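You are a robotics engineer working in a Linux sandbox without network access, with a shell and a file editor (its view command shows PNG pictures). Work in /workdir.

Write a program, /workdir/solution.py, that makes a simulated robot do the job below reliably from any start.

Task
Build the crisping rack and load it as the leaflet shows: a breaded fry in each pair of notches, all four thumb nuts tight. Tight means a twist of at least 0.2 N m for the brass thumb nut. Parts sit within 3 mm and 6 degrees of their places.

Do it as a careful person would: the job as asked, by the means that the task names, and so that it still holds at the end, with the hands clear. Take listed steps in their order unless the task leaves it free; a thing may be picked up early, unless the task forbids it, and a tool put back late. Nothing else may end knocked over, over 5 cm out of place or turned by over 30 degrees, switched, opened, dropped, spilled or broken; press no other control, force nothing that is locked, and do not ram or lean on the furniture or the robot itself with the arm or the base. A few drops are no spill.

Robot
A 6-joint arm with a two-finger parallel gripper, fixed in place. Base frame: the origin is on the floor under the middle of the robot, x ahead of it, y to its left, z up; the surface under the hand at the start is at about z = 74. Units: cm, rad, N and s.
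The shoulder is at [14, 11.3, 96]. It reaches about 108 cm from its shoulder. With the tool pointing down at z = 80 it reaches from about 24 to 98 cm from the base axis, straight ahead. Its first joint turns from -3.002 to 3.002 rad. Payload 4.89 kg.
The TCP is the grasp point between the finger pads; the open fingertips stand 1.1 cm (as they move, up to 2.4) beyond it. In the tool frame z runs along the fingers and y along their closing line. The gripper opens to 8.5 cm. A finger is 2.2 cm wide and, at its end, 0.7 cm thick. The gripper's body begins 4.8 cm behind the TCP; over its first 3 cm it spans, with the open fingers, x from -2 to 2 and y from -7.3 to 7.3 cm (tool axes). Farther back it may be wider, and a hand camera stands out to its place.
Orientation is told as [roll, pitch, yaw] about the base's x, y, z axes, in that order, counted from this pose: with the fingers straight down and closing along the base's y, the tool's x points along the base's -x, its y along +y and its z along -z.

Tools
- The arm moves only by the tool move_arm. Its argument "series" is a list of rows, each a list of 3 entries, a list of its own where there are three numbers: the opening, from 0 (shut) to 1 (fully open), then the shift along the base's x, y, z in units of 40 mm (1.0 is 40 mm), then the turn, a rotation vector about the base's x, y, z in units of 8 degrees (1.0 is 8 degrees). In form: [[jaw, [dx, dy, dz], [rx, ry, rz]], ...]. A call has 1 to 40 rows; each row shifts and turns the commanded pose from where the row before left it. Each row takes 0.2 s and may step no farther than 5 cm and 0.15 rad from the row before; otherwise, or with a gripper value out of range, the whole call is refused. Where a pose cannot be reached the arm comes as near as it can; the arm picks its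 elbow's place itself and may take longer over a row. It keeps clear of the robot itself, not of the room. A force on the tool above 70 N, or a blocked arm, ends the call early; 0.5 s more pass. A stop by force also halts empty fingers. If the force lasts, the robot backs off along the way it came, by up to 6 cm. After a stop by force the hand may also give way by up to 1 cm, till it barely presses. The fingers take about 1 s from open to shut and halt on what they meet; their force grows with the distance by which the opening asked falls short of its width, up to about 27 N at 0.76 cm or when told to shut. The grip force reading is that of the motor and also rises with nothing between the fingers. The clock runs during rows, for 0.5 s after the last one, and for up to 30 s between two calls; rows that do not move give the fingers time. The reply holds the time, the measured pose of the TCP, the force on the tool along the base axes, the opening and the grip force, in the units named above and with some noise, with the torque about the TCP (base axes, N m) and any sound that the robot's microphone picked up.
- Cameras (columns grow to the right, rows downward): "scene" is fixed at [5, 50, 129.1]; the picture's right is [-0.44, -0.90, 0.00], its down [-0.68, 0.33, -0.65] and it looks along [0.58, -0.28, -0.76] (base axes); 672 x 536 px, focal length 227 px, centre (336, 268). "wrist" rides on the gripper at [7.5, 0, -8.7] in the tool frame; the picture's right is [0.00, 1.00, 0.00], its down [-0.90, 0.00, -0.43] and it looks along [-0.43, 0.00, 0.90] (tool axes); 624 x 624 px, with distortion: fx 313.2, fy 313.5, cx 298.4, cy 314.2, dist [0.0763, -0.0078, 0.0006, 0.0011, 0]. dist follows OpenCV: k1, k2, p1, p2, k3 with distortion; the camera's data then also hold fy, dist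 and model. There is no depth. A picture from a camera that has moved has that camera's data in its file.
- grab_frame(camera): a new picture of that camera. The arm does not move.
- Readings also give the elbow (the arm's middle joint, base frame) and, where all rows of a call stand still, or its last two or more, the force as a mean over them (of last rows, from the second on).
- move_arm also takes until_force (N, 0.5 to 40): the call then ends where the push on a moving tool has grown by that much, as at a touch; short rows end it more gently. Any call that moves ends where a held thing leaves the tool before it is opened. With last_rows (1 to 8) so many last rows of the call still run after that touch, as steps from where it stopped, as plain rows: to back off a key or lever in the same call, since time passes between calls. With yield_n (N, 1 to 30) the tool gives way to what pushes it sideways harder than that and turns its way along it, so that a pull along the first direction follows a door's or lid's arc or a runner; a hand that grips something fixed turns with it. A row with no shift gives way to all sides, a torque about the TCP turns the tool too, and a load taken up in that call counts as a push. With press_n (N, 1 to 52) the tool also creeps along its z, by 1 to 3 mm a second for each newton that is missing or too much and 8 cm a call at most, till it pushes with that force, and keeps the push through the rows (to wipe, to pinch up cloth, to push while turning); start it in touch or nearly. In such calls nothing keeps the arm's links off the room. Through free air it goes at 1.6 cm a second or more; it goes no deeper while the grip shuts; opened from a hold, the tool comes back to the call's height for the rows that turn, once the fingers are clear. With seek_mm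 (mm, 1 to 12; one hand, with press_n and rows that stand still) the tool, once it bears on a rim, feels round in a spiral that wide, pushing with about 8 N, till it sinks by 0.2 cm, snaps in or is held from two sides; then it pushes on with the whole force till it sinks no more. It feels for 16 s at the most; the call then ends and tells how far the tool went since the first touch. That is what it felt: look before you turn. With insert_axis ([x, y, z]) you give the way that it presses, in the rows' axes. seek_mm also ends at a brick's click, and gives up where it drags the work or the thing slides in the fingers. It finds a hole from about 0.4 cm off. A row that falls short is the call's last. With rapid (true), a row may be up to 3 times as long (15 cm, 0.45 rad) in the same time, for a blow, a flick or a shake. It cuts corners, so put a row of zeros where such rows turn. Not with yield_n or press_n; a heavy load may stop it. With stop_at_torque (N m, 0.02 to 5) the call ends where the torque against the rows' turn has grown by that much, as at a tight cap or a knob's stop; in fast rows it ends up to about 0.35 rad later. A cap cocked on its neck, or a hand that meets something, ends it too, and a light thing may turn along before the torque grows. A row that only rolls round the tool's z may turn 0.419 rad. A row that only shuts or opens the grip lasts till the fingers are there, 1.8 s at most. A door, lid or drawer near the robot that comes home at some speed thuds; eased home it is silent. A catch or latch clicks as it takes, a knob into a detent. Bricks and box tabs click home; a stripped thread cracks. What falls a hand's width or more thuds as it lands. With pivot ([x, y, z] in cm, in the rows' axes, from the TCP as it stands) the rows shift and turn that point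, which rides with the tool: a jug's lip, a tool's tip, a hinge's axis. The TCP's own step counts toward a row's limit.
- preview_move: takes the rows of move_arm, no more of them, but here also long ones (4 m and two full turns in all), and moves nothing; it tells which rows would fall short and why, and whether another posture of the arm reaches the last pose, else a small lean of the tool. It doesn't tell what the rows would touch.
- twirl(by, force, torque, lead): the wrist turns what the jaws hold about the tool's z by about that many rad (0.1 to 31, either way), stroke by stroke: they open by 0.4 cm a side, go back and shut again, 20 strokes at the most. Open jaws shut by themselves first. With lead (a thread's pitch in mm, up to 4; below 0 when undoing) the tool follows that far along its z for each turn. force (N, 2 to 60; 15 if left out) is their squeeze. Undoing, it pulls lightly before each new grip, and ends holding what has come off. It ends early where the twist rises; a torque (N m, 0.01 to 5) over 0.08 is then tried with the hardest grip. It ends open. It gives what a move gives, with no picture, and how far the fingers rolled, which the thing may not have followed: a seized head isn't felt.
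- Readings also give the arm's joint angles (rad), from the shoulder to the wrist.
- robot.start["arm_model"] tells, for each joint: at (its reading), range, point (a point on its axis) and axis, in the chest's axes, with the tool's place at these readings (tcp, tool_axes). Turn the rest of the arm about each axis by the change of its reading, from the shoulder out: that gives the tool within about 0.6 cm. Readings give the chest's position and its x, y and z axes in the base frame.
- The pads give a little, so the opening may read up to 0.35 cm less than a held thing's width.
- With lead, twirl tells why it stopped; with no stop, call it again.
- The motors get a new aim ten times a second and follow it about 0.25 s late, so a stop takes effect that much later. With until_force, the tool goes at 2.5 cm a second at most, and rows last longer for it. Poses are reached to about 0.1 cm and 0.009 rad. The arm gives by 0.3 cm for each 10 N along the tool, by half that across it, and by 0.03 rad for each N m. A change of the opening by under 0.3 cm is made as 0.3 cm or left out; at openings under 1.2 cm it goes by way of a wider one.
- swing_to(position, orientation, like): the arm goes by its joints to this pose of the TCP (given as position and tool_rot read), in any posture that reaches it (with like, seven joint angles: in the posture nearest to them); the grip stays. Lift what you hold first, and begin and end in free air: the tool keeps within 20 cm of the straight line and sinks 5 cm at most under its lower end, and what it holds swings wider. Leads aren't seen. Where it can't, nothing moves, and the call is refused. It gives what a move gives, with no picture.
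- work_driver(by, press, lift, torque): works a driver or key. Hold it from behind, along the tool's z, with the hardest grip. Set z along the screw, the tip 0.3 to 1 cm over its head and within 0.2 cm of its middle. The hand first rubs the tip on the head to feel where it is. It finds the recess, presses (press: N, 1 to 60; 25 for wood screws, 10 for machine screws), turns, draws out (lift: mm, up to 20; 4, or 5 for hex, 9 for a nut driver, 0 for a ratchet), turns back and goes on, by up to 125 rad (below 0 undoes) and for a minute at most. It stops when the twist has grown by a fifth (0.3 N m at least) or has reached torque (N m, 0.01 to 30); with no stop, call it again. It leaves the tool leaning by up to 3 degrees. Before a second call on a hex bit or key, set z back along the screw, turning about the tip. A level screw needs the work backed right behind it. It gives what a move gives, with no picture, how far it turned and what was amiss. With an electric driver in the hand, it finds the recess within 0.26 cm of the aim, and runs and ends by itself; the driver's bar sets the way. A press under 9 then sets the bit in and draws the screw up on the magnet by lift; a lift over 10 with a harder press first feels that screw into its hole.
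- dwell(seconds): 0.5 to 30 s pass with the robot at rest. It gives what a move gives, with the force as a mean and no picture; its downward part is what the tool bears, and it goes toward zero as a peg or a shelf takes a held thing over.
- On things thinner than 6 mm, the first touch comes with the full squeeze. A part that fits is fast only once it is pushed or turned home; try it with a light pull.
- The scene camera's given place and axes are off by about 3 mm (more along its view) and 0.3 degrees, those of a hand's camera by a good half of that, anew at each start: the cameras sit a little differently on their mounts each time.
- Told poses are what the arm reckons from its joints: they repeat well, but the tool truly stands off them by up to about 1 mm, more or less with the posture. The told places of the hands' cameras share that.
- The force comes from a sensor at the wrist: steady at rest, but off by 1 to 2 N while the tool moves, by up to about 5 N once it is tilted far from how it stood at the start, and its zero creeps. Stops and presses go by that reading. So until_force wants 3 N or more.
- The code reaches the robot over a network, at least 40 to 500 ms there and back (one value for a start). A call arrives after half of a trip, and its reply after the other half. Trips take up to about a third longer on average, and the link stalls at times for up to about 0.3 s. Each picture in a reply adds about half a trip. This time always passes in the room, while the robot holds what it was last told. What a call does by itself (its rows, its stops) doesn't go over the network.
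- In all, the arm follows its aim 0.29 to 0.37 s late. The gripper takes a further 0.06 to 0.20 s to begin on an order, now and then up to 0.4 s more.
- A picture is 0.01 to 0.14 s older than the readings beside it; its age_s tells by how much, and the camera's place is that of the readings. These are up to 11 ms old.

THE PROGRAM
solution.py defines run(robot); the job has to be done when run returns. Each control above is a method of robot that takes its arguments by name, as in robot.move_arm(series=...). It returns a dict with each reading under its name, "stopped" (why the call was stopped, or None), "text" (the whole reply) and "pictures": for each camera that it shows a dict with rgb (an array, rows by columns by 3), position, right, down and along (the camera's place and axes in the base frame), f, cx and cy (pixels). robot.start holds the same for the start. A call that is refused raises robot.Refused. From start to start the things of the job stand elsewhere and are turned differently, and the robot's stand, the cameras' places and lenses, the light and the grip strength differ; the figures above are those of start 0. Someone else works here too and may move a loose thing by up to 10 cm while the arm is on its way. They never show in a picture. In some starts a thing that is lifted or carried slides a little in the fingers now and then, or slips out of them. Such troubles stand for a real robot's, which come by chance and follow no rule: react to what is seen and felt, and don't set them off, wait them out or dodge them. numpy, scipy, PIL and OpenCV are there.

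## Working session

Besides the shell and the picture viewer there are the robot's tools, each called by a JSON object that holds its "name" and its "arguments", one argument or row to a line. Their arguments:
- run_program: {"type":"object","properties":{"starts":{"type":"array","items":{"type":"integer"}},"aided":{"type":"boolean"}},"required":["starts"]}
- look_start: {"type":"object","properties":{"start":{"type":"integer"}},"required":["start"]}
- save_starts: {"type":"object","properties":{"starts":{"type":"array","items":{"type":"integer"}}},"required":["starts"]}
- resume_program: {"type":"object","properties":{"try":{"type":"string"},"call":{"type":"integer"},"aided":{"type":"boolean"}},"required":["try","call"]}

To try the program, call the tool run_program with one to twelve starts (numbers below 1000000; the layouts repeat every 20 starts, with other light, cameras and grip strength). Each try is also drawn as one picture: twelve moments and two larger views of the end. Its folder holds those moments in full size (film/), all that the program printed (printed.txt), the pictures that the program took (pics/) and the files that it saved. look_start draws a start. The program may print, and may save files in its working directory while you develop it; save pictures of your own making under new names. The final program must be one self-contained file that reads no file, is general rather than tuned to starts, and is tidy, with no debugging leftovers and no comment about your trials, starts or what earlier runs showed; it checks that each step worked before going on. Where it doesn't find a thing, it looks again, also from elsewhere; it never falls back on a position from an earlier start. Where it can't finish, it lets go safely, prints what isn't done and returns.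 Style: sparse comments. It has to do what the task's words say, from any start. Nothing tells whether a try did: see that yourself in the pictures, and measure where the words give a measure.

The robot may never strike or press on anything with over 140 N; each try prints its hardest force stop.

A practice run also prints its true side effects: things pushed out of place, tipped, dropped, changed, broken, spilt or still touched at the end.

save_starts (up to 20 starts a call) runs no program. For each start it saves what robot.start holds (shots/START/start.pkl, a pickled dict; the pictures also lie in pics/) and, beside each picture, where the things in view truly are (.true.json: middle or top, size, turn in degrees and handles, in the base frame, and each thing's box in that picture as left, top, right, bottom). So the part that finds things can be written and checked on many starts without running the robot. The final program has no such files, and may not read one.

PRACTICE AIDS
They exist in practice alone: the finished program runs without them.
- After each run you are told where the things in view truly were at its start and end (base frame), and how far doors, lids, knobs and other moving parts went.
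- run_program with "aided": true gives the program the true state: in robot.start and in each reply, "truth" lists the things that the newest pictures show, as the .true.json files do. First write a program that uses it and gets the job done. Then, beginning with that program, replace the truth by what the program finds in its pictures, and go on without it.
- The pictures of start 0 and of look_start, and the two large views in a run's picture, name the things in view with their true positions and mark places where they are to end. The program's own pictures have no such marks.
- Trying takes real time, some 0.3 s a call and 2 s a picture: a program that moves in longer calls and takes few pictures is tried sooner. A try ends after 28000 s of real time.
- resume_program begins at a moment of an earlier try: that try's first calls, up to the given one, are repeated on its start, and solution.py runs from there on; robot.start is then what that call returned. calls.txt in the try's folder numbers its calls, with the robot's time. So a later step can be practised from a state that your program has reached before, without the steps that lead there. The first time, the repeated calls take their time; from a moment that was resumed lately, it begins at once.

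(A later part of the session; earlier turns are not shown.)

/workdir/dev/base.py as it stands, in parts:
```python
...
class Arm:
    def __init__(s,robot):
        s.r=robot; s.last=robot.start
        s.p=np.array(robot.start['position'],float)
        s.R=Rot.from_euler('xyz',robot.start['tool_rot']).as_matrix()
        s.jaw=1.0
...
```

```bash
cd /workdir; cat > dev/mo.py <<'E'
import sys,glob,cv2,numpy as np
# mo.py run first count [cols] [rot]
run=sys.argv[1]; fs=sorted(glob.glob(f'runs/{run}*/pics/*_wrist.png'),key=lambda f:int(f.split('/')[-1].split('_')[0]))
a,n=int(sys.argv[2]),int(sys.argv[3]); cols=int(sys.argv[4]) if len(sys.argv)>4 else 3
ims=[]
for k,f in enumerate(fs[a:a+n]):
    im=cv2.imread(f)
    if len(sys.argv)>5: im=cv2.rotate(im,cv2.ROTATE_180)
    cv2.putText(im,f'{a+k}:'+f.split('/')[-1][:4],(5,20),0,.6,(0,255,0),2); ims.append(im)
while len(ims)%cols: ims.append(ims[0]*0)
cv2.imwrite('dev/a.png',np.vstack([np.hstack(ims[i:i+cols]) for i in range(0,len(ims),cols)]))
print(len(fs))
E
python3 dev/mo.py 004 1 4 2 r; cp dev/a.png dev/b.png; python3 dev/mo.py 004 5 6 3; cp dev/a.png dev/c.png; python3 dev/mo.py 004 11 8 3
```

```text
19
19
19
```

View /workdir/dev/b.png

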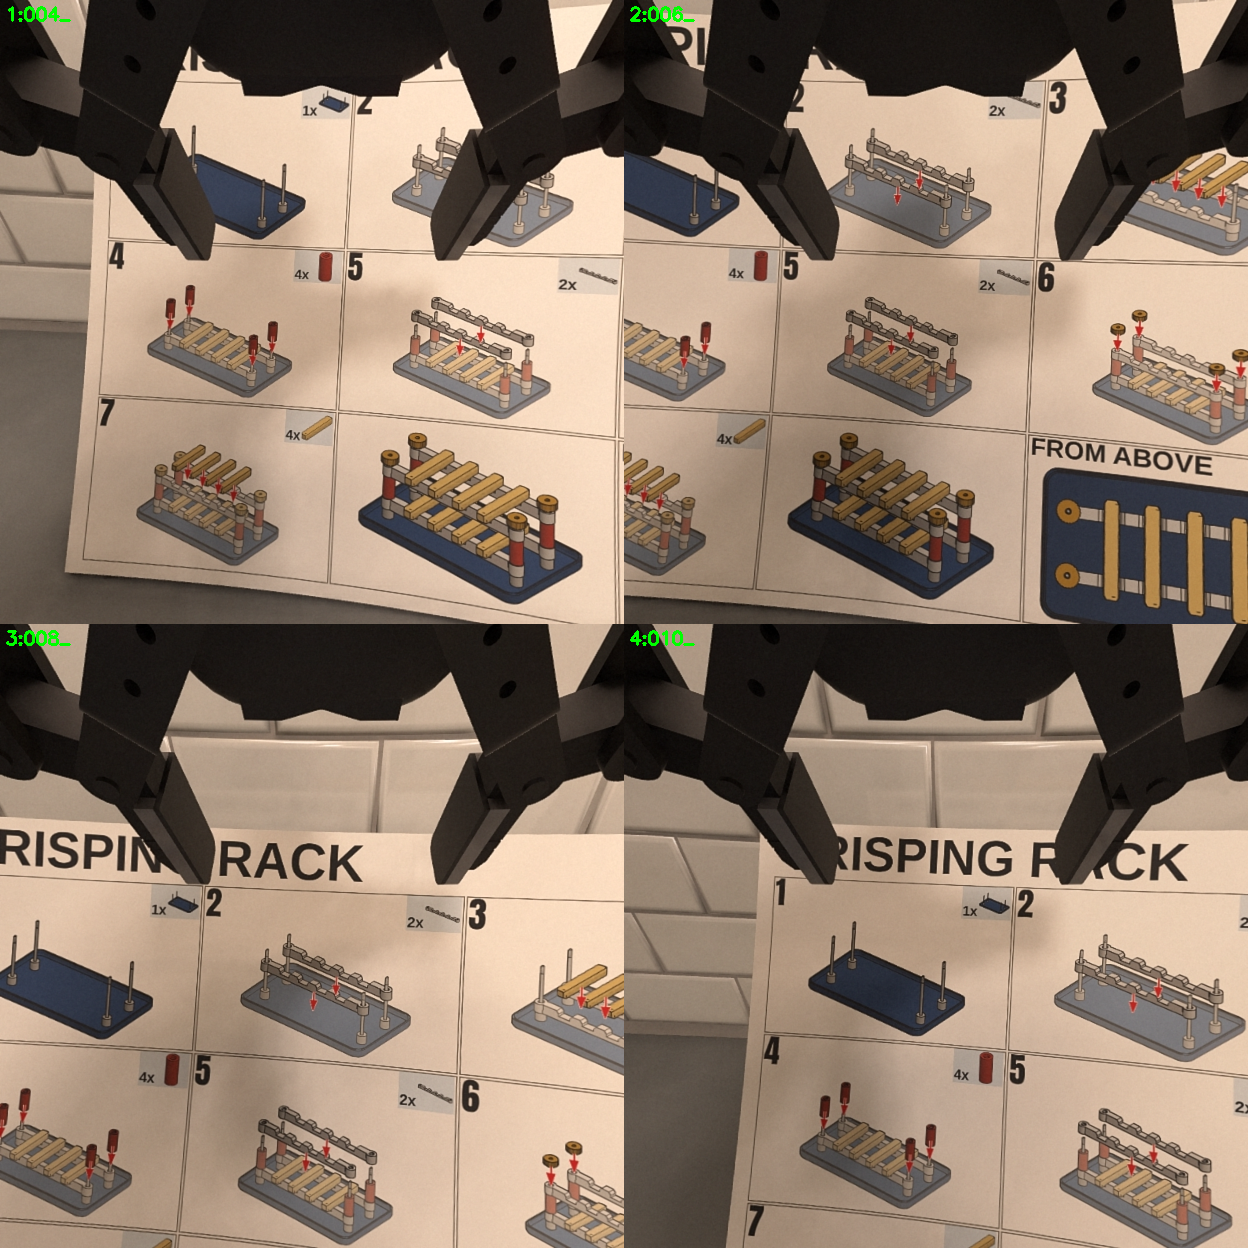

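View /workdir/dev/c.png

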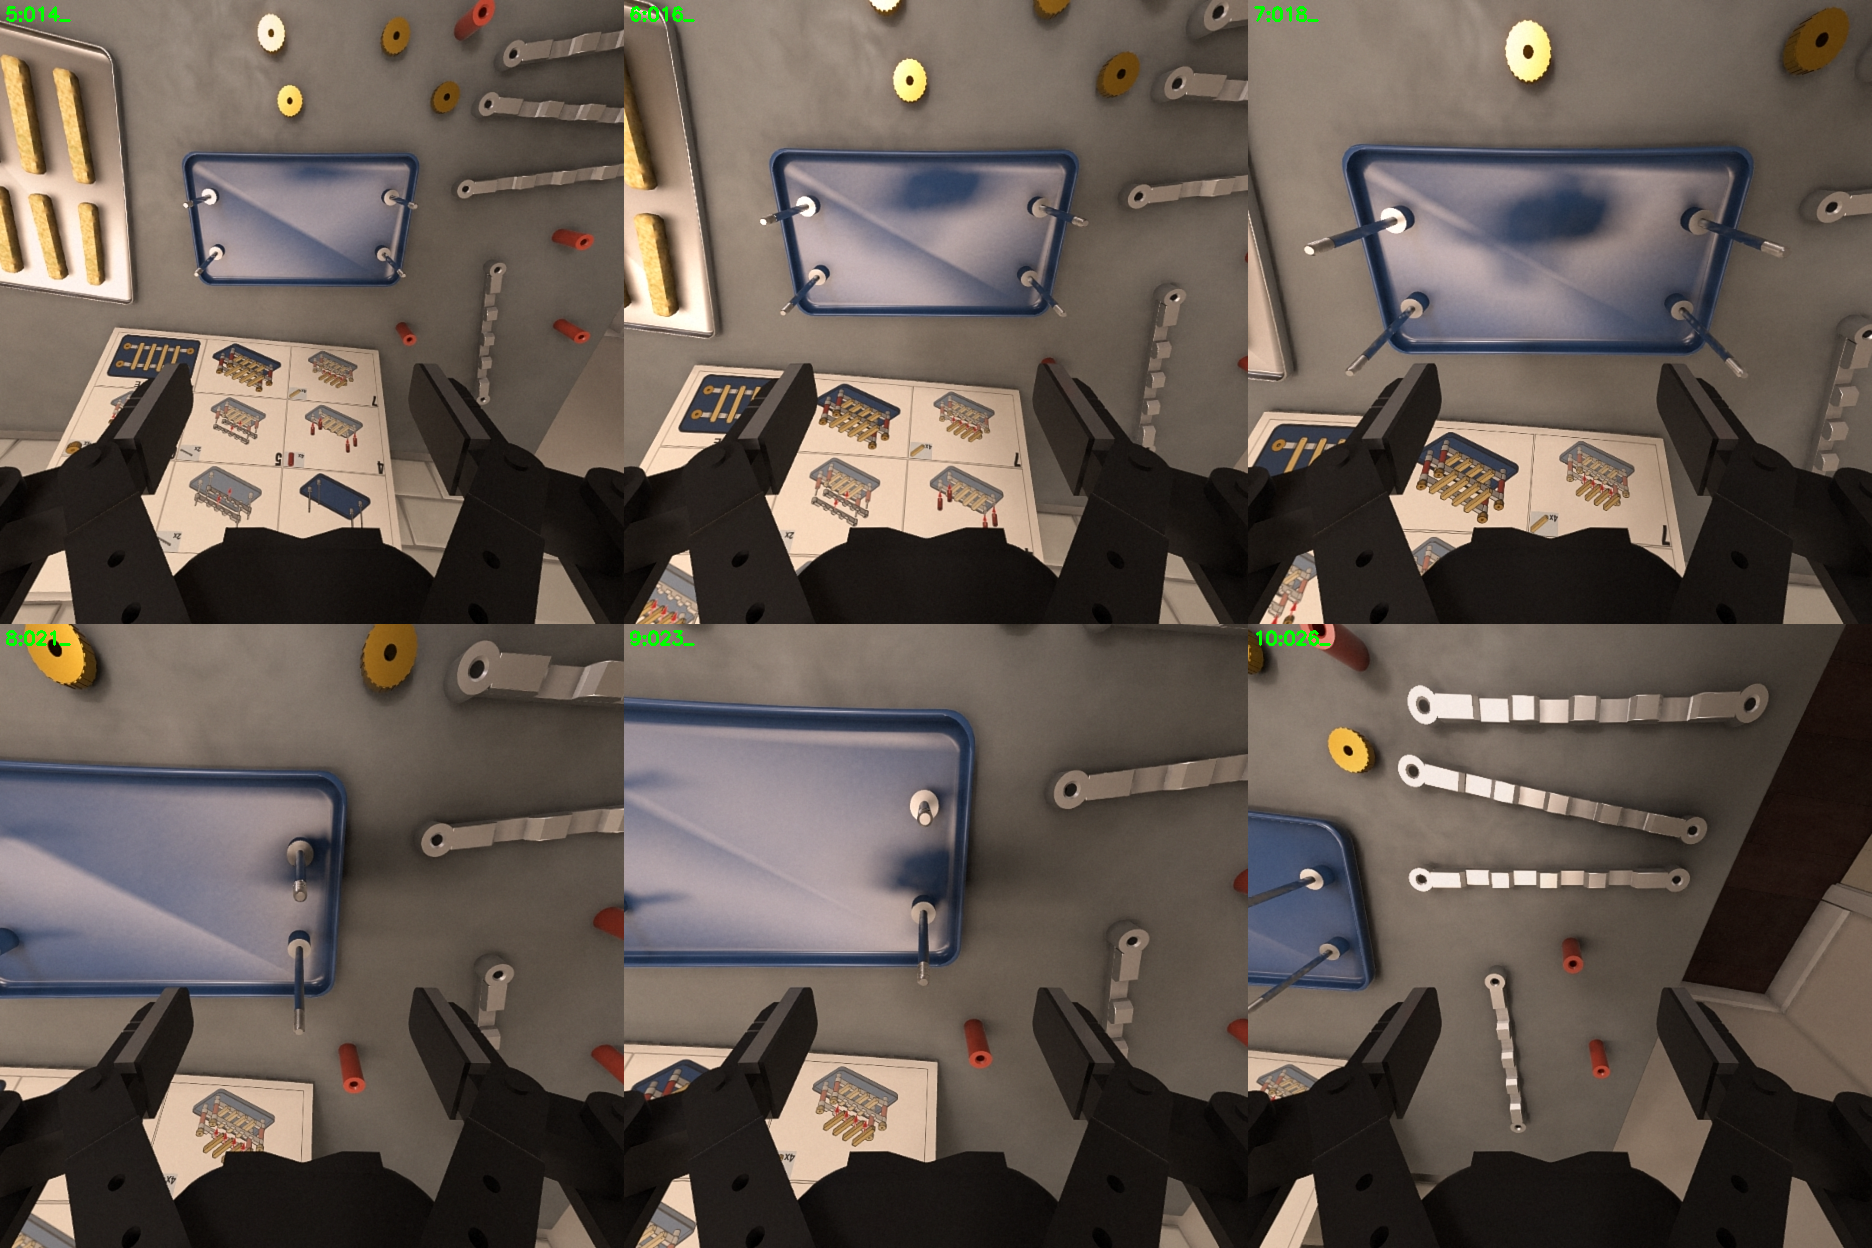

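View /workdir/dev/a.png

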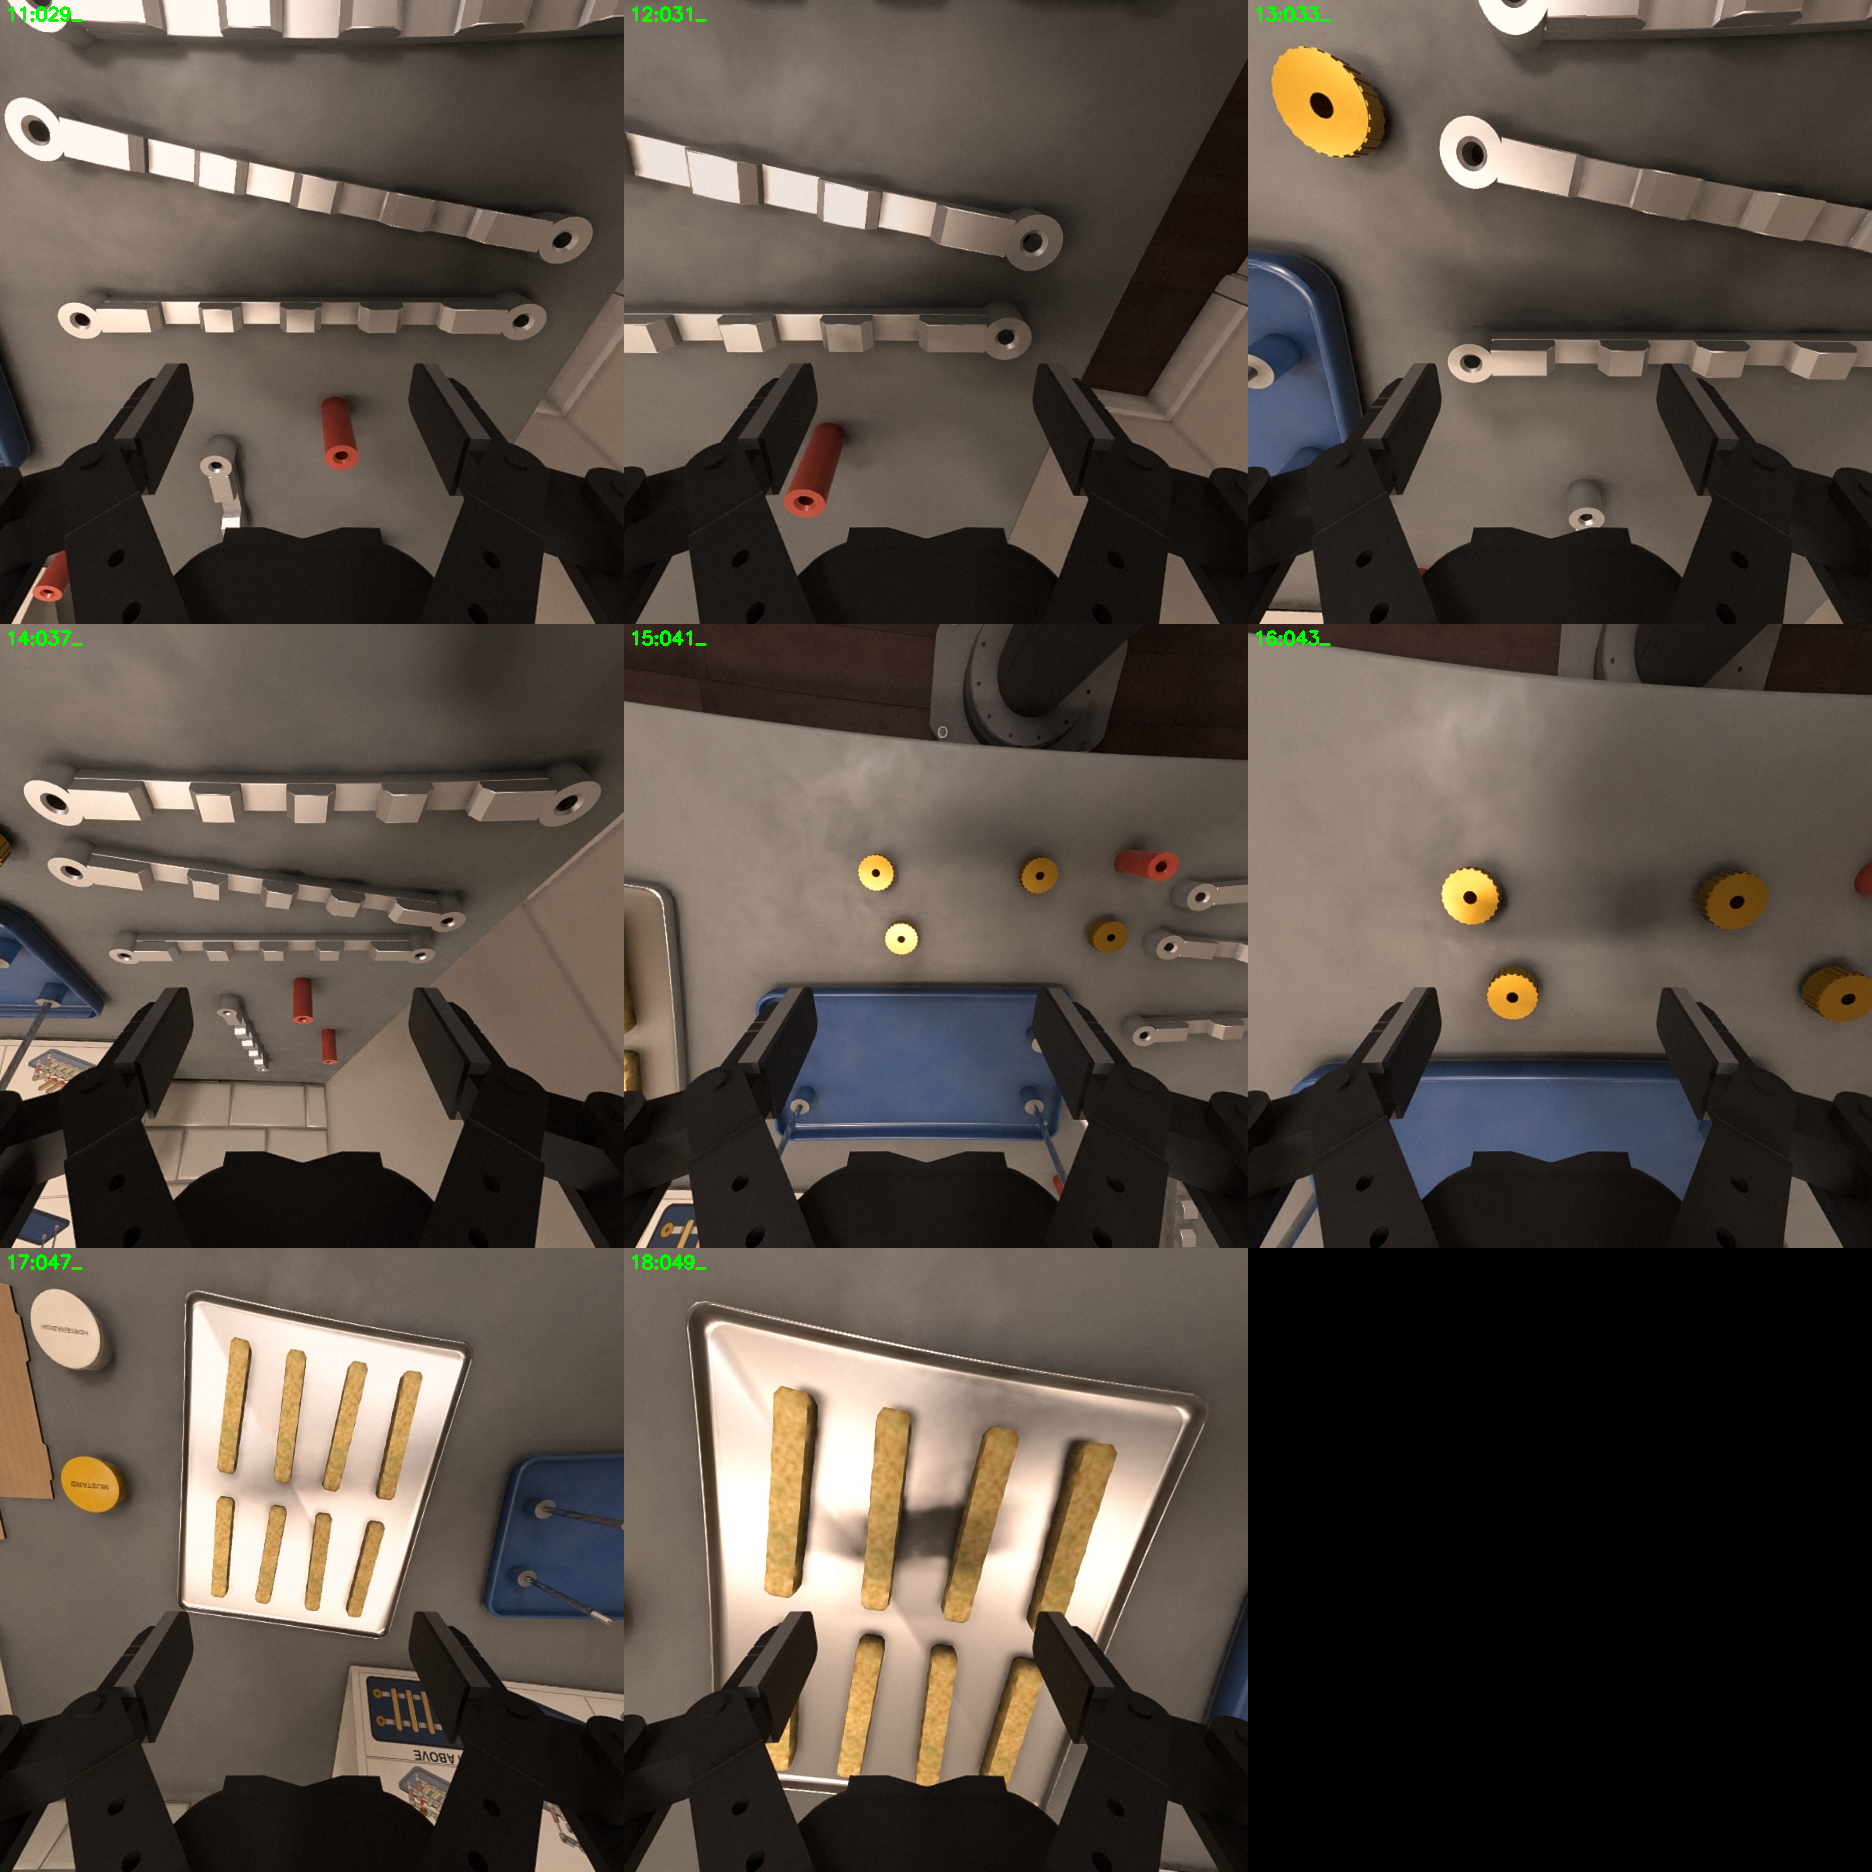

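```bash
cd /workdir; cat > dev/cam.py <<'E'
import numpy as np, cv2, json, glob
class Cam:
    def __init__(s,d,rgb=None):
        s.c=np.array(d['position'],float)
        M=np.array([d['right'],d['down'],d['along']],float)
        u,_,v=np.linalg.svd(M); s.M=u@v
        s.fx=d['f']; s.fy=d.get('fy',d['f']); s.cx=d['cx']; s.cy=d['cy']
        s.k=np.array(d.get('dist',[0]*5),float); s.rgb=rgb
    def proj(s,P):
        q=(np.asarray(P,float)-s.c)@s.M.T
        x=q[...,0]/q[...,2]; y=q[...,1]/q[...,2]; r=x*x+y*y
        k1,k2,p1,p2,k3=s.k; g=1+r*(k1+r*(k2+r*k3))
        return np.stack([s.fx*(x*g+2*p1*x*y+p2*(r+2*x*x))+s.cx, s.fy*(y*g+p1*(r+2*y*y)+2*p2*x*y)+s.cy],-1)
    def ray(s,uv):
        uv=np.asarray(uv,float)
        K=np.array([[s.fx,0,s.cx],[0,s.fy,s.cy],[0,0,1]])
        n=cv2.undistortPointsIter(uv.reshape(-1,1,2),K,s.k,None,None,(3,30,1e-9)).reshape(uv.shape)
        return np.concatenate([n,np.ones(uv.shape[:-1]+(1,))],-1)@s.M
    def hit(s,uv,z):
        d=s.ray(uv); return s.c+d*((z-s.c[2])/d[...,2])[...,None]
    def ortho(s,c,yaw,z,w,h,res):
        u=np.array([np.cos(yaw),np.sin(yaw),0]); v=np.array([np.sin(yaw),-np.cos(yaw),0])
        a=(np.arange(int(w/res))-(int(w/res)-1)/2)*res; b=(np.arange(int(h/res))-(int(h/res)-1)/2)*res
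        P=np.array([c[0],c[1],z])+a[None,:,None]*u+b[:,None,None]*v
        m=s.proj(P).astype(np.float32)
        return cv2.remap(s.rgb,m[...,0],m[...,1],cv2.INTER_CUBIC)
def load(f):
    return Cam(json.load(open(f.replace('.png','.json'))),cv2.imread(f)[:,:,::-1].copy())
def pics(run):
    return sorted(glob.glob(f'/workdir/runs/{run}*/pics/*_wrist.png'),key=lambda f:int(f.split('/')[-1].split('_')[0]))
def grid(im,res,step=1.0):
    im=im.copy(); h,w=im.shape[:2]
    for k in range(-40,41):
        x=int(round((w-1)/2+k*step/res)); y=int(round((h-1)/2+k*step/res))
        if 0<=x<w: im[:12,x]=(0,255,0); im[-12:,x]=(0,255,0); cv2.putText(im,str(k),(x+2,22),0,.35,(0,255,0),1)
        if 0<=y<h: im[y,:12]=(0,255,0); im[y,-12:]=(0,255,0)
    return im
def save(im,f='/workdir/dev/a.png'): cv2.imwrite(f,im[:,:,::-1])
E
cd dev; python3 -c "
from cam import *
P=pics('004')
o=[]
for i,z in ((11,75.8),(10,75.8),(12,75.8),(13,75.8),(14,75.8)):
    c=load(P[i]); o.append(grid(c.ortho((26.5,41.9),np.radians(-35),z,28,4,1/60),1/60))
save(np.vstack(o))
"
```

```text
(no output)
```

View /workdir/dev/a.png

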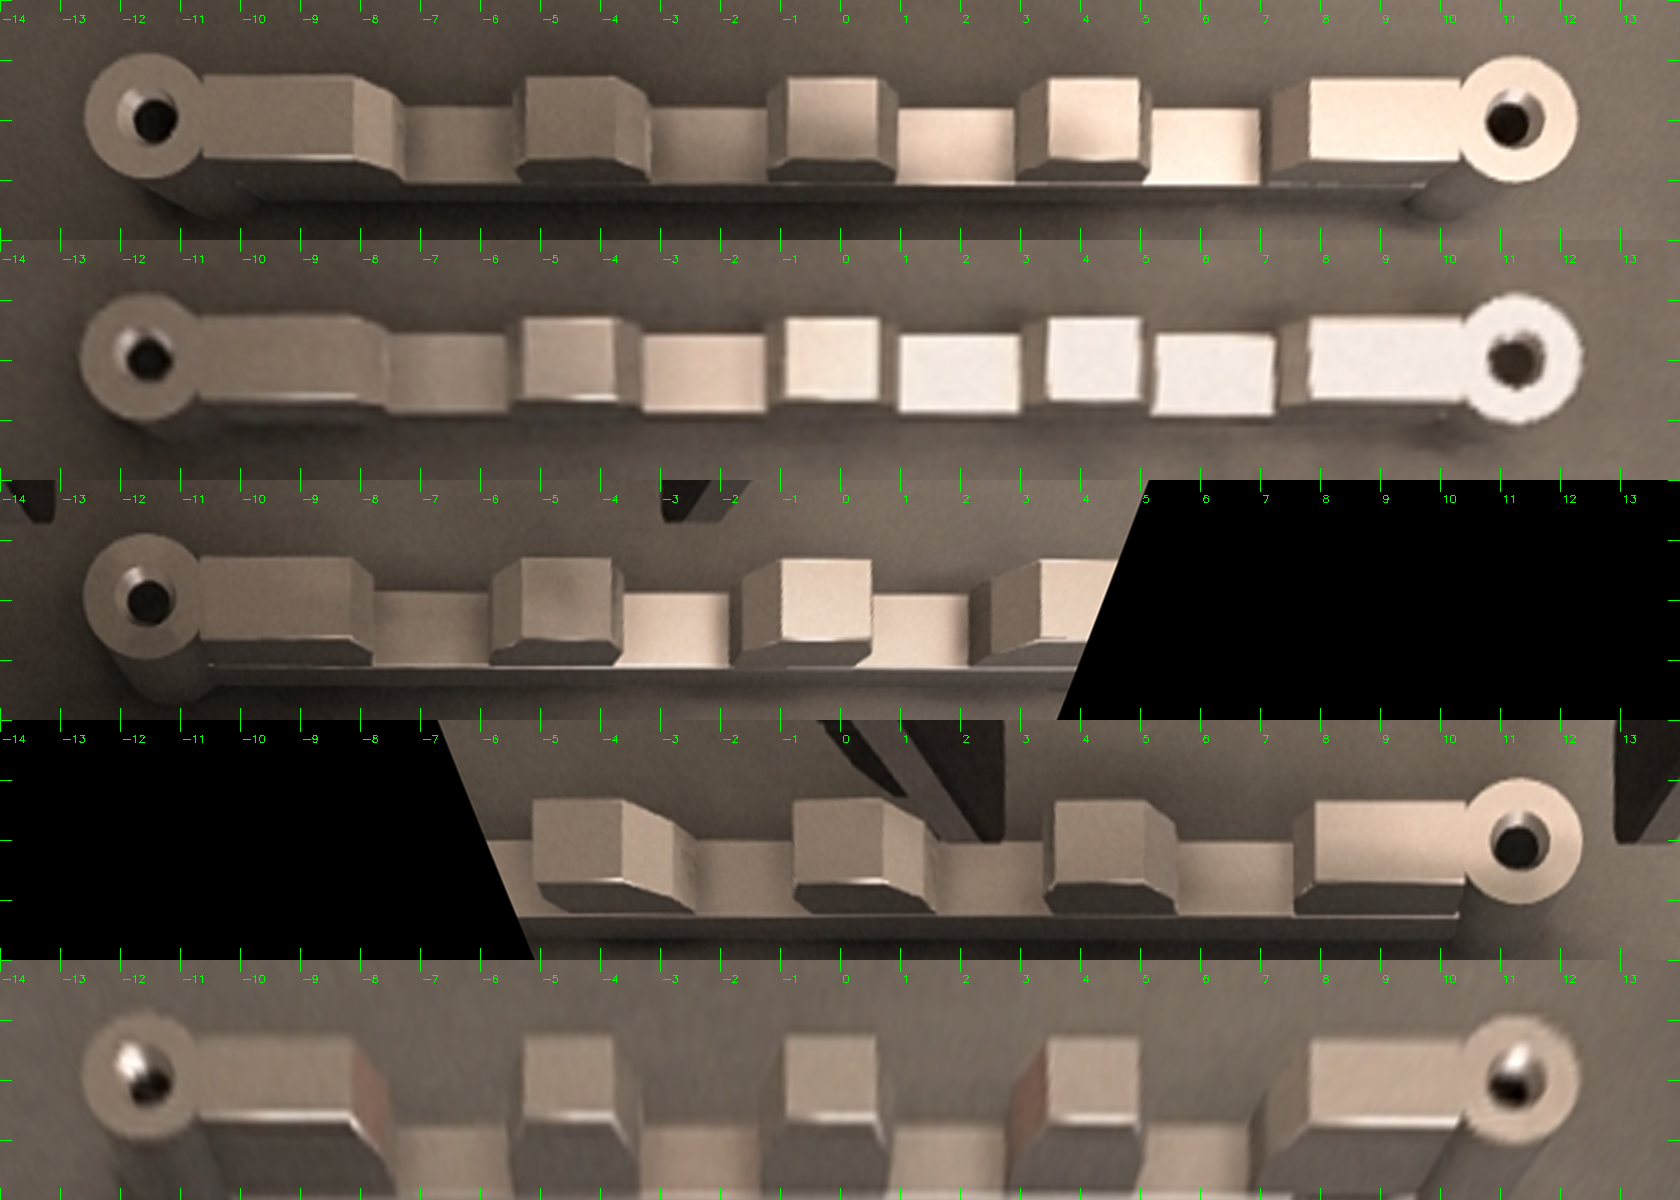

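```bash
cd /workdir/dev; python3 -c "
from cam import *
P=pics('004')
o=[]
for z in (76.4,85.3):
  o.append(np.vstack([grid(load(P[i]).ortho((54.5,25.3),np.radians(-40),z,30,12,1/32),1/32) for i in (6,7,8,9)]))
save(np.hstack(o))
def crop(i,x,y,w,s):
    im=load(P[i]).rgb[y-w:y+w,x-w:x+w]; return cv2.resize(im,(480,480),interpolation=cv2.INTER_CUBIC)
save(np.vstack([np.hstack([crop(8,300,250,50,4),crop(8,300,360,60,4),crop(9,300,185,30,4),crop(7,100,235,60,4)]),np.hstack([crop(13,80,100,70,4),crop(12,190,470,60,4),crop(16,560,370,60,4),crop(16,265,370,40,4)])]),'b.png')
"
```

```text
(no output)
```

View /workdir/dev/a.png

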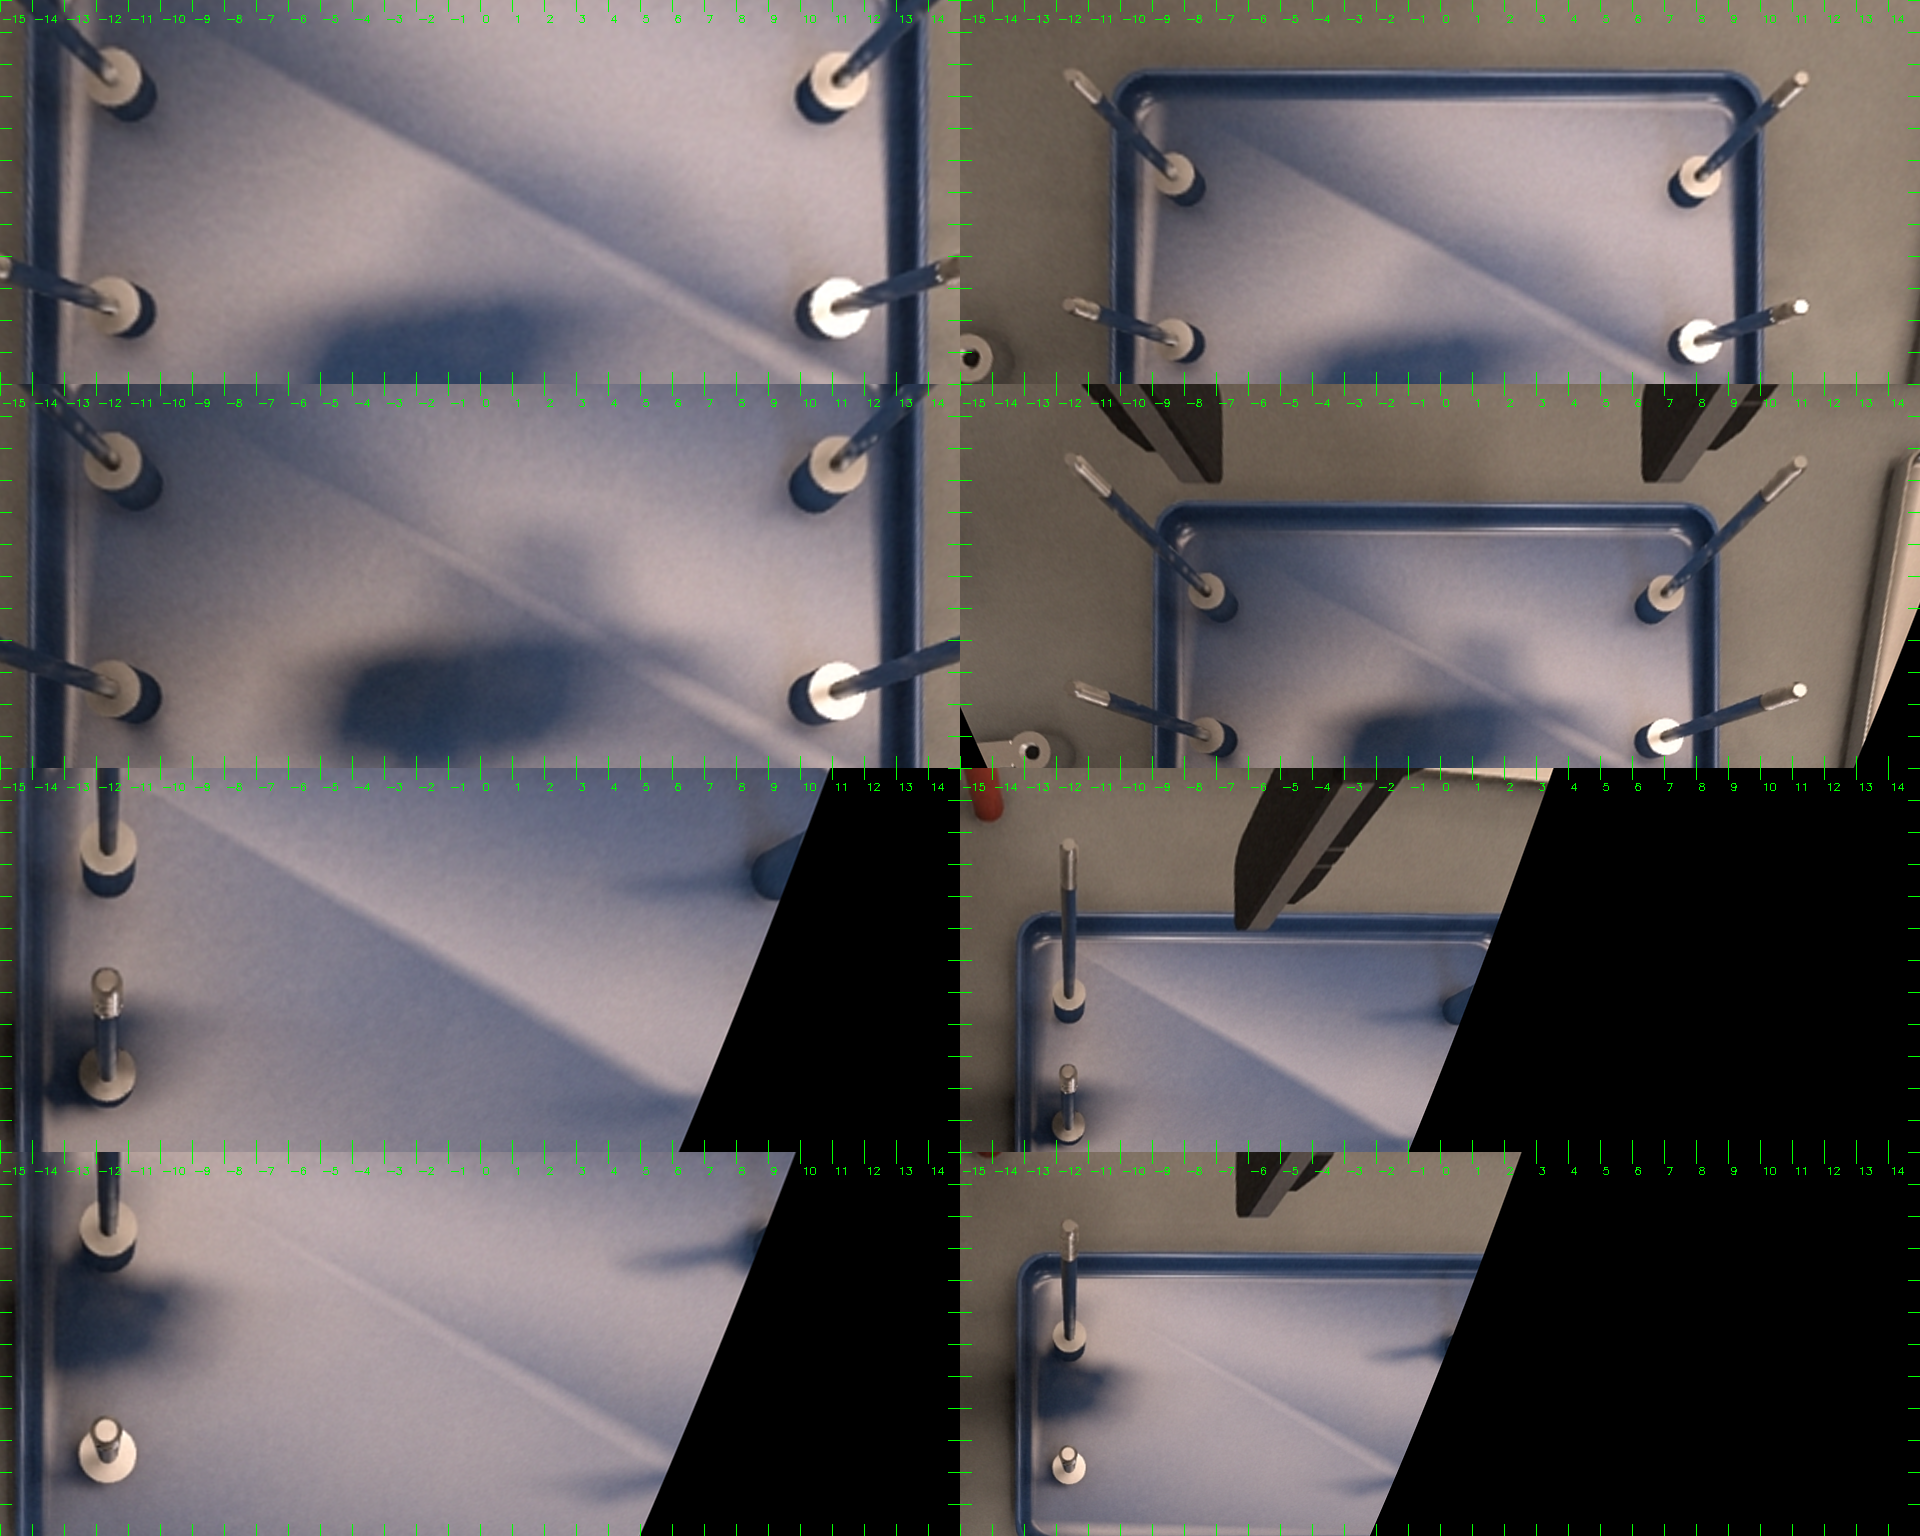

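View /workdir/dev/b.png

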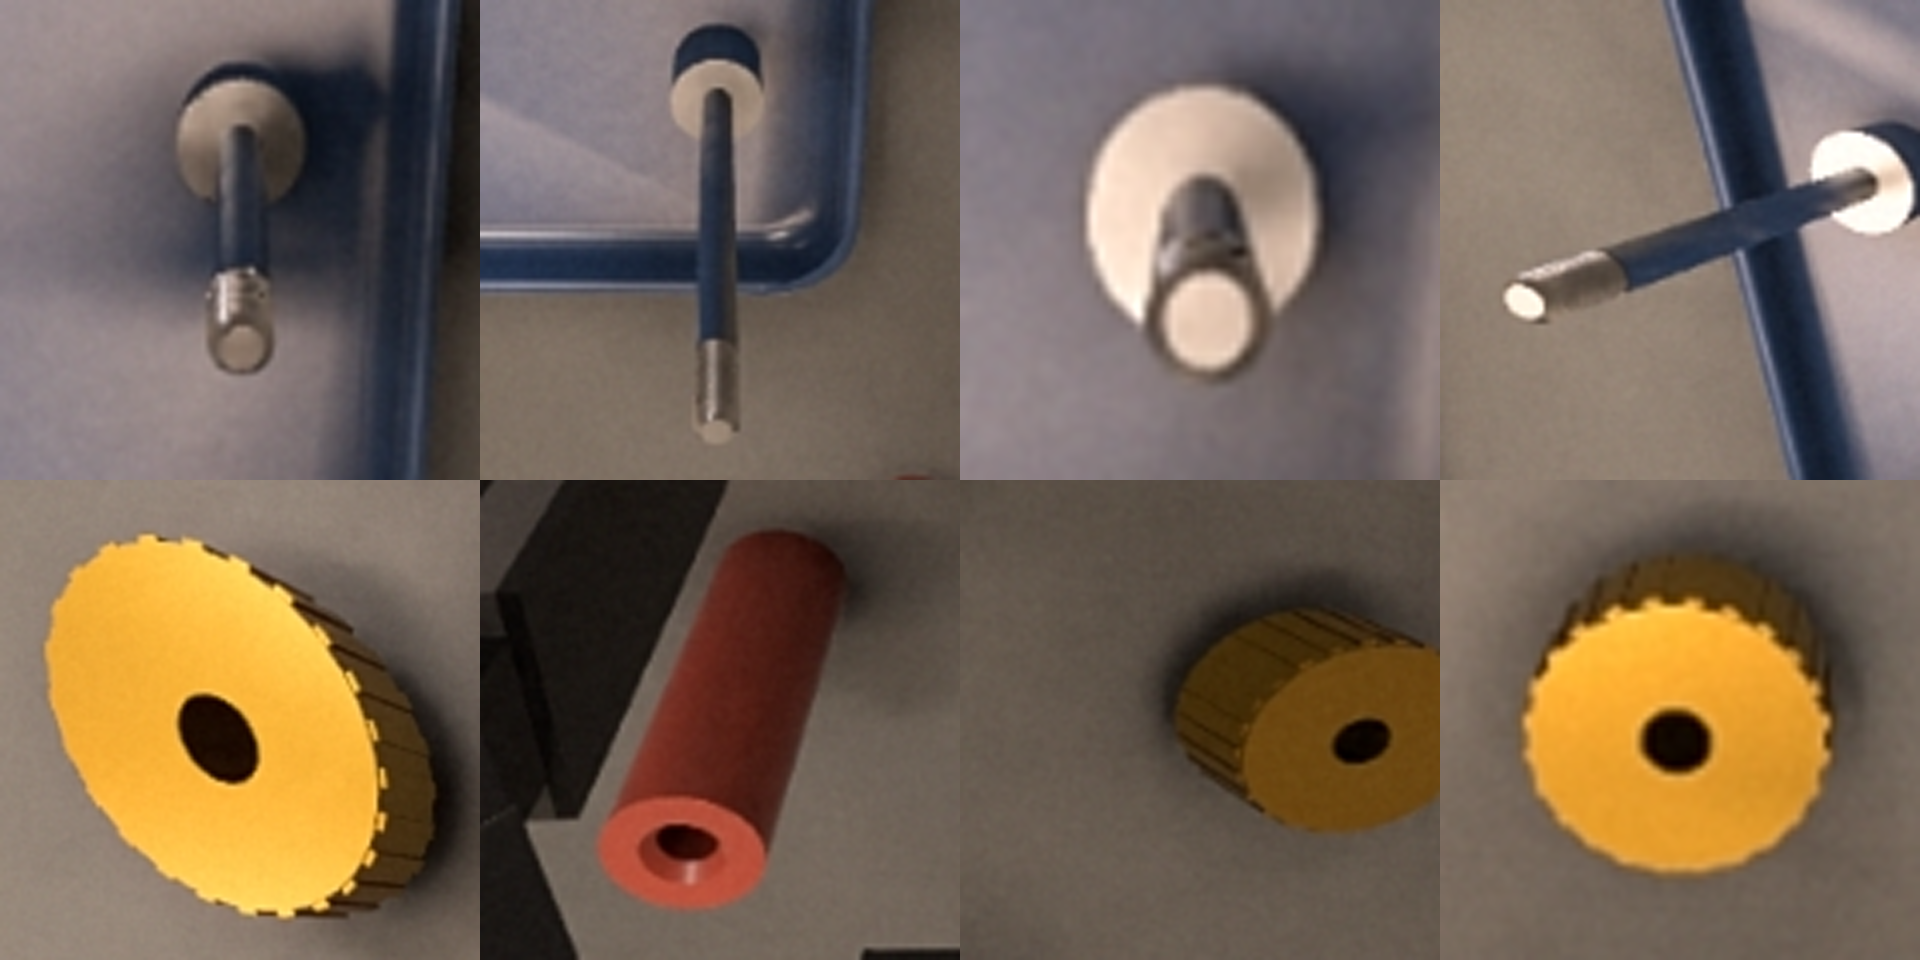

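```bash
cd /workdir; python3 - <<'E'
import json,numpy as np
for i in range(20):
    t=json.load(open(f'shots/{i}/pics/000_scene.true.json'))['things']
    s=''
    for n in ('drip pan','notched rail','rack spacer','breaded fry'):
        P=np.array([x['centre'][:2] for x in t if x['name']==n]); d=np.hypot(P[:,0]-6,P[:,1]); az=np.degrees(np.arctan2(P[:,1],P[:,0]-6))
        s+=f" {n.split()[1]} r {d.min():.0f}-{d.max():.0f} az {az.min():.0f}..{az.max():.0f} |"
    print(i,s,[x['yaw'] for x in t if x['name']=='notched rail'],[x['yaw'] for x in t if x['name']=='breaded fry'][:2])
E
cat > dev/base.py <<'E'
import numpy as np, cv2
from scipy.spatial.transform import Rotation as Rot
R0=np.diag([-1.,1,-1])
def rz(a): return Rot.from_euler('z',a).as_matrix()
def ry(a): return Rot.from_euler('y',a).as_matrix()
def brief(r):
    keys=('time','position','tool_rot','ft_force','torque','finger_gap','grip_force')
    extra=[l for l in r['text'].split('\n') if not l.startswith(keys+('joint','elbow','chest'))]
    return ' '.join(f"{r.get(k)}" for k in keys)+f" stop={r['stopped']} {extra}"
class Arm:
    def __init__(s,robot):
        s.r=robot; s.last=robot.start; s.sync(); s.jaw=min(1,robot.start['finger_gap']/8.5)
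    def sync(s):
        s.p=np.array(s.last['position'],float)
        s.R=Rot.from_euler('xyz',s.last['tool_rot']).as_matrix()
    def rows(s,p,R,jaw,step=4.0,turn=0.14):
        d=np.array(p,float)-s.p; w=Rot.from_matrix(R@s.R.T).as_rotvec()
        n=int(max(1,np.ceil(np.linalg.norm(d)/step),np.ceil(np.linalg.norm(w)/turn)))
        return [[jaw,(d/n/4).tolist(),(w/n/np.radians(8)).tolist()] for _ in range(n)]
    def go(s,p=None,R=None,jaw=None,step=4.0,turn=0.14,hold=0,tag='',**k):
        p=s.p if p is None else np.array(p,float); R=s.R if R is None else R
        jaw=s.jaw if jaw is None else jaw
        rows=s.rows(p,R,jaw,step,turn)+[[jaw,[0,0,0],[0,0,0]]]*hold
        for i in range(0,len(rows),40):
            s.last=s.r.move_arm(series=rows[i:i+40],**k)
        s.p=p.copy(); s.R=R; s.jaw=jaw
        print(tag,np.round(p,2),'->',brief(s.last))
        if s.last['stopped'] or k: s.sync()
        return s.last
    def fix(s,p,R,n=2):
        for _ in range(n):
            s.sync(); s.go(p,R,tag='fix')
    def shot(s,cam='wrist'):
        return s.r.grab_frame(camera=cam)['pictures'][cam]
    def dwell(s,t=0.5):
        s.last=s.r.dwell(seconds=t); print('dwell',brief(s.last))
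E
cat dev/base.py > solution.py; cat >> solution.py <<'E'
def run(robot):
    a=Arm(robot)
    R=rz(np.radians(50))
    p=np.array([35,35,92.])
    a.go(p,R); a.dwell(); a.dwell(); a.dwell(2)
    a.fix(p,R,3); a.dwell()
    for d in (0.02,0.02,0.05,0.05,-0.02,-0.02,-0.05,-0.05): a.go(a.p+[d,0,0])
    for d in (0.002,0.002,0.002,-0.002,-0.002,-0.002,-0.002): a.go(R=rz(d)@a.R)
    a.go(a.p+[0,0,-5]); a.go(a.p+[0,0,5])
    p=np.array([36,47,92.])
    a.go(p)
    for j in (1,0.6,0.4,0.25,0.17,0.0):
        a.go(jaw=j); a.shot()
        a.go([36,47,77.5]); a.go([36,47,74],step=0.2,until_force=4,tag='touch'); a.dwell(); a.go([36,47,80])
    a.go([36,47,95])
    for x in (96,100,104,108):
      for z in (77,90):
        a.sync()
        d=np.array([x,0,z])-a.p; w=Rot.from_matrix(rz(0.8)@a.R.T).as_rotvec()
        r=robot.preview_move(series=[[1,(d/4).tolist(),(w/np.radians(8)).tolist()]])
        print(x,z,{k:v for k,v in r.items() if k not in('pictures',)})
E
```

```text
0  pan r 55-55 az 28..28 | rail r 35-69 az 57..71 | spacer r 31-69 az 43..66 | fry r 62-79 az -9..8 | [-36.0, -46.0, -35.0, -121.0] [-47.0, -51.0]
1  pan r 64-64 az 21..21 | rail r 42-62 az 49..53 | spacer r 67-80 az 36..55 | fry r 74-91 az -6..8 | [-49.0, -43.0, -42.0, -46.0] [-43.0, -47.0]
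2  pan r 54-54 az 27..27 | rail r 39-57 az 59..62 | spacer r 39-73 az 11..68 | fry r 64-80 az -6..10 | [-49.0, -44.0, -43.0, -46.0] [-54.0, -58.0]
3  pan r 70-70 az 22..22 | rail r 42-83 az 32..56 | spacer r 53-78 az 36..56 | fry r 74-90 az -7..6 | [-43.0, 142.0, -47.0, -53.0] [-30.0, -34.0]
4  pan r 50-50 az 33..33 | rail r 43-70 az 69..76 | spacer r 37-59 az 54..86 | fry r 52-69 az -11..7 | [-48.0, 84.0, -53.0, -46.0] [-38.0, -42.0]
5  pan r 57-57 az 28..28 | rail r 35-50 az 59..71 | spacer r 55-69 az 45..66 | fry r 64-81 az -6..10 | [-44.0, 131.0, -49.0, 135.0] [-42.0, -46.0]
6  pan r 73-73 az 31..31 | rail r 43-62 az 50..59 | spacer r 67-79 az 50..60 | fry r 70-87 az -1..14 | [-46.0, -47.0, -42.0, -42.0] [-48.0, -52.0]
7  pan r 74-74 az 26..26 | rail r 50-70 az 50..52 | spacer r 74-91 az 31..52 | fry r 82-98 az -2..11 | [-39.0, -45.0, -42.0, -44.0] [-51.0, -55.0]
8  pan r 78-78 az 20..20 | rail r 51-71 az 42..47 | spacer r 46-86 az 21..55 | fry r 79-96 az -7..6 | [-41.0, -41.0, -47.0, -53.0] [-34.0, -38.0]
9  pan r 55-55 az 32..32 | rail r 41-80 az 57..75 | spacer r 49-71 az 44..70 | fry r 60-77 az -2..14 | [-56.0, -47.0, 44.0, -39.0] [-53.0, -57.0]
10  pan r 58-58 az 26..26 | rail r 35-70 az 47..61 | spacer r 42-64 az 16..67 | fry r 66-82 az -8..7 | [-57.0, -36.0, -45.0, 133.0] [-34.0, -38.0]
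11  pan r 49-49 az 21..21 | rail r 33-53 az 57..70 | spacer r 62-73 az 38..67 | fry r 50-67 az -12..8 | [-44.0, -43.0, -48.0, -58.0] [-46.0, -50.0]
12  pan r 52-52 az 27..27 | rail r 37-66 az 36..75 | spacer r 59-75 az 33..63 | fry r 60-76 az -9..8 | [5.0, 144.0, 135.0, -48.0] [-50.0, -54.0]
13  pan r 67-67 az 18..18 | rail r 42-64 az 42..46 | spacer r 38-82 az 19..54 | fry r 71-91 az -11..4 | [-39.0, -44.0, -46.0, -70.0] [-47.0, -51.0]
14  pan r 73-73 az 27..27 | rail r 46-68 az 44..56 | spacer r 58-90 az 28..59 | fry r 71-88 az -2..12 | [148.0, -40.0, -46.0, -45.0] [-40.0, -44.0]
15  pan r 62-62 az 21..21 | rail r 36-57 az 50..56 | spacer r 43-69 az 28..59 | fry r 68-84 az -10..4 | [-46.0, -48.0, -37.0, -34.0] [-32.0, -36.0]
16  pan r 64-64 az 22..22 | rail r 37-64 az 50..52 | spacer r 73-81 az 34..50 | fry r 72-89 az -8..7 | [-43.0, 147.0, -43.0, -40.0] [-46.0, -50.0]
17  pan r 62-62 az 31..31 | rail r 43-67 az 60..68 | spacer r 39-72 az 40..65 | fry r 63-80 az -6..10 | [-45.0, -39.0, -44.0, -40.0] [-54.0, -58.0]
18  pan r 59-59 az 24..24 | rail r 35-68 az 49..64 | spacer r 34-71 az 30..51 | fry r 67-84 az -8..7 | [-39.0, -53.0, -48.0, 136.0] [-35.0, -39.0]
19  pan r 57-57 az -24..-24 | rail r 36-56 az 5..10 | spacer r 32-76 az -4..16 | fry r 69-86 az -56..-41 | [-88.0, -91.0, 87.0, -89.0] [-93.0, -97.0]
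```

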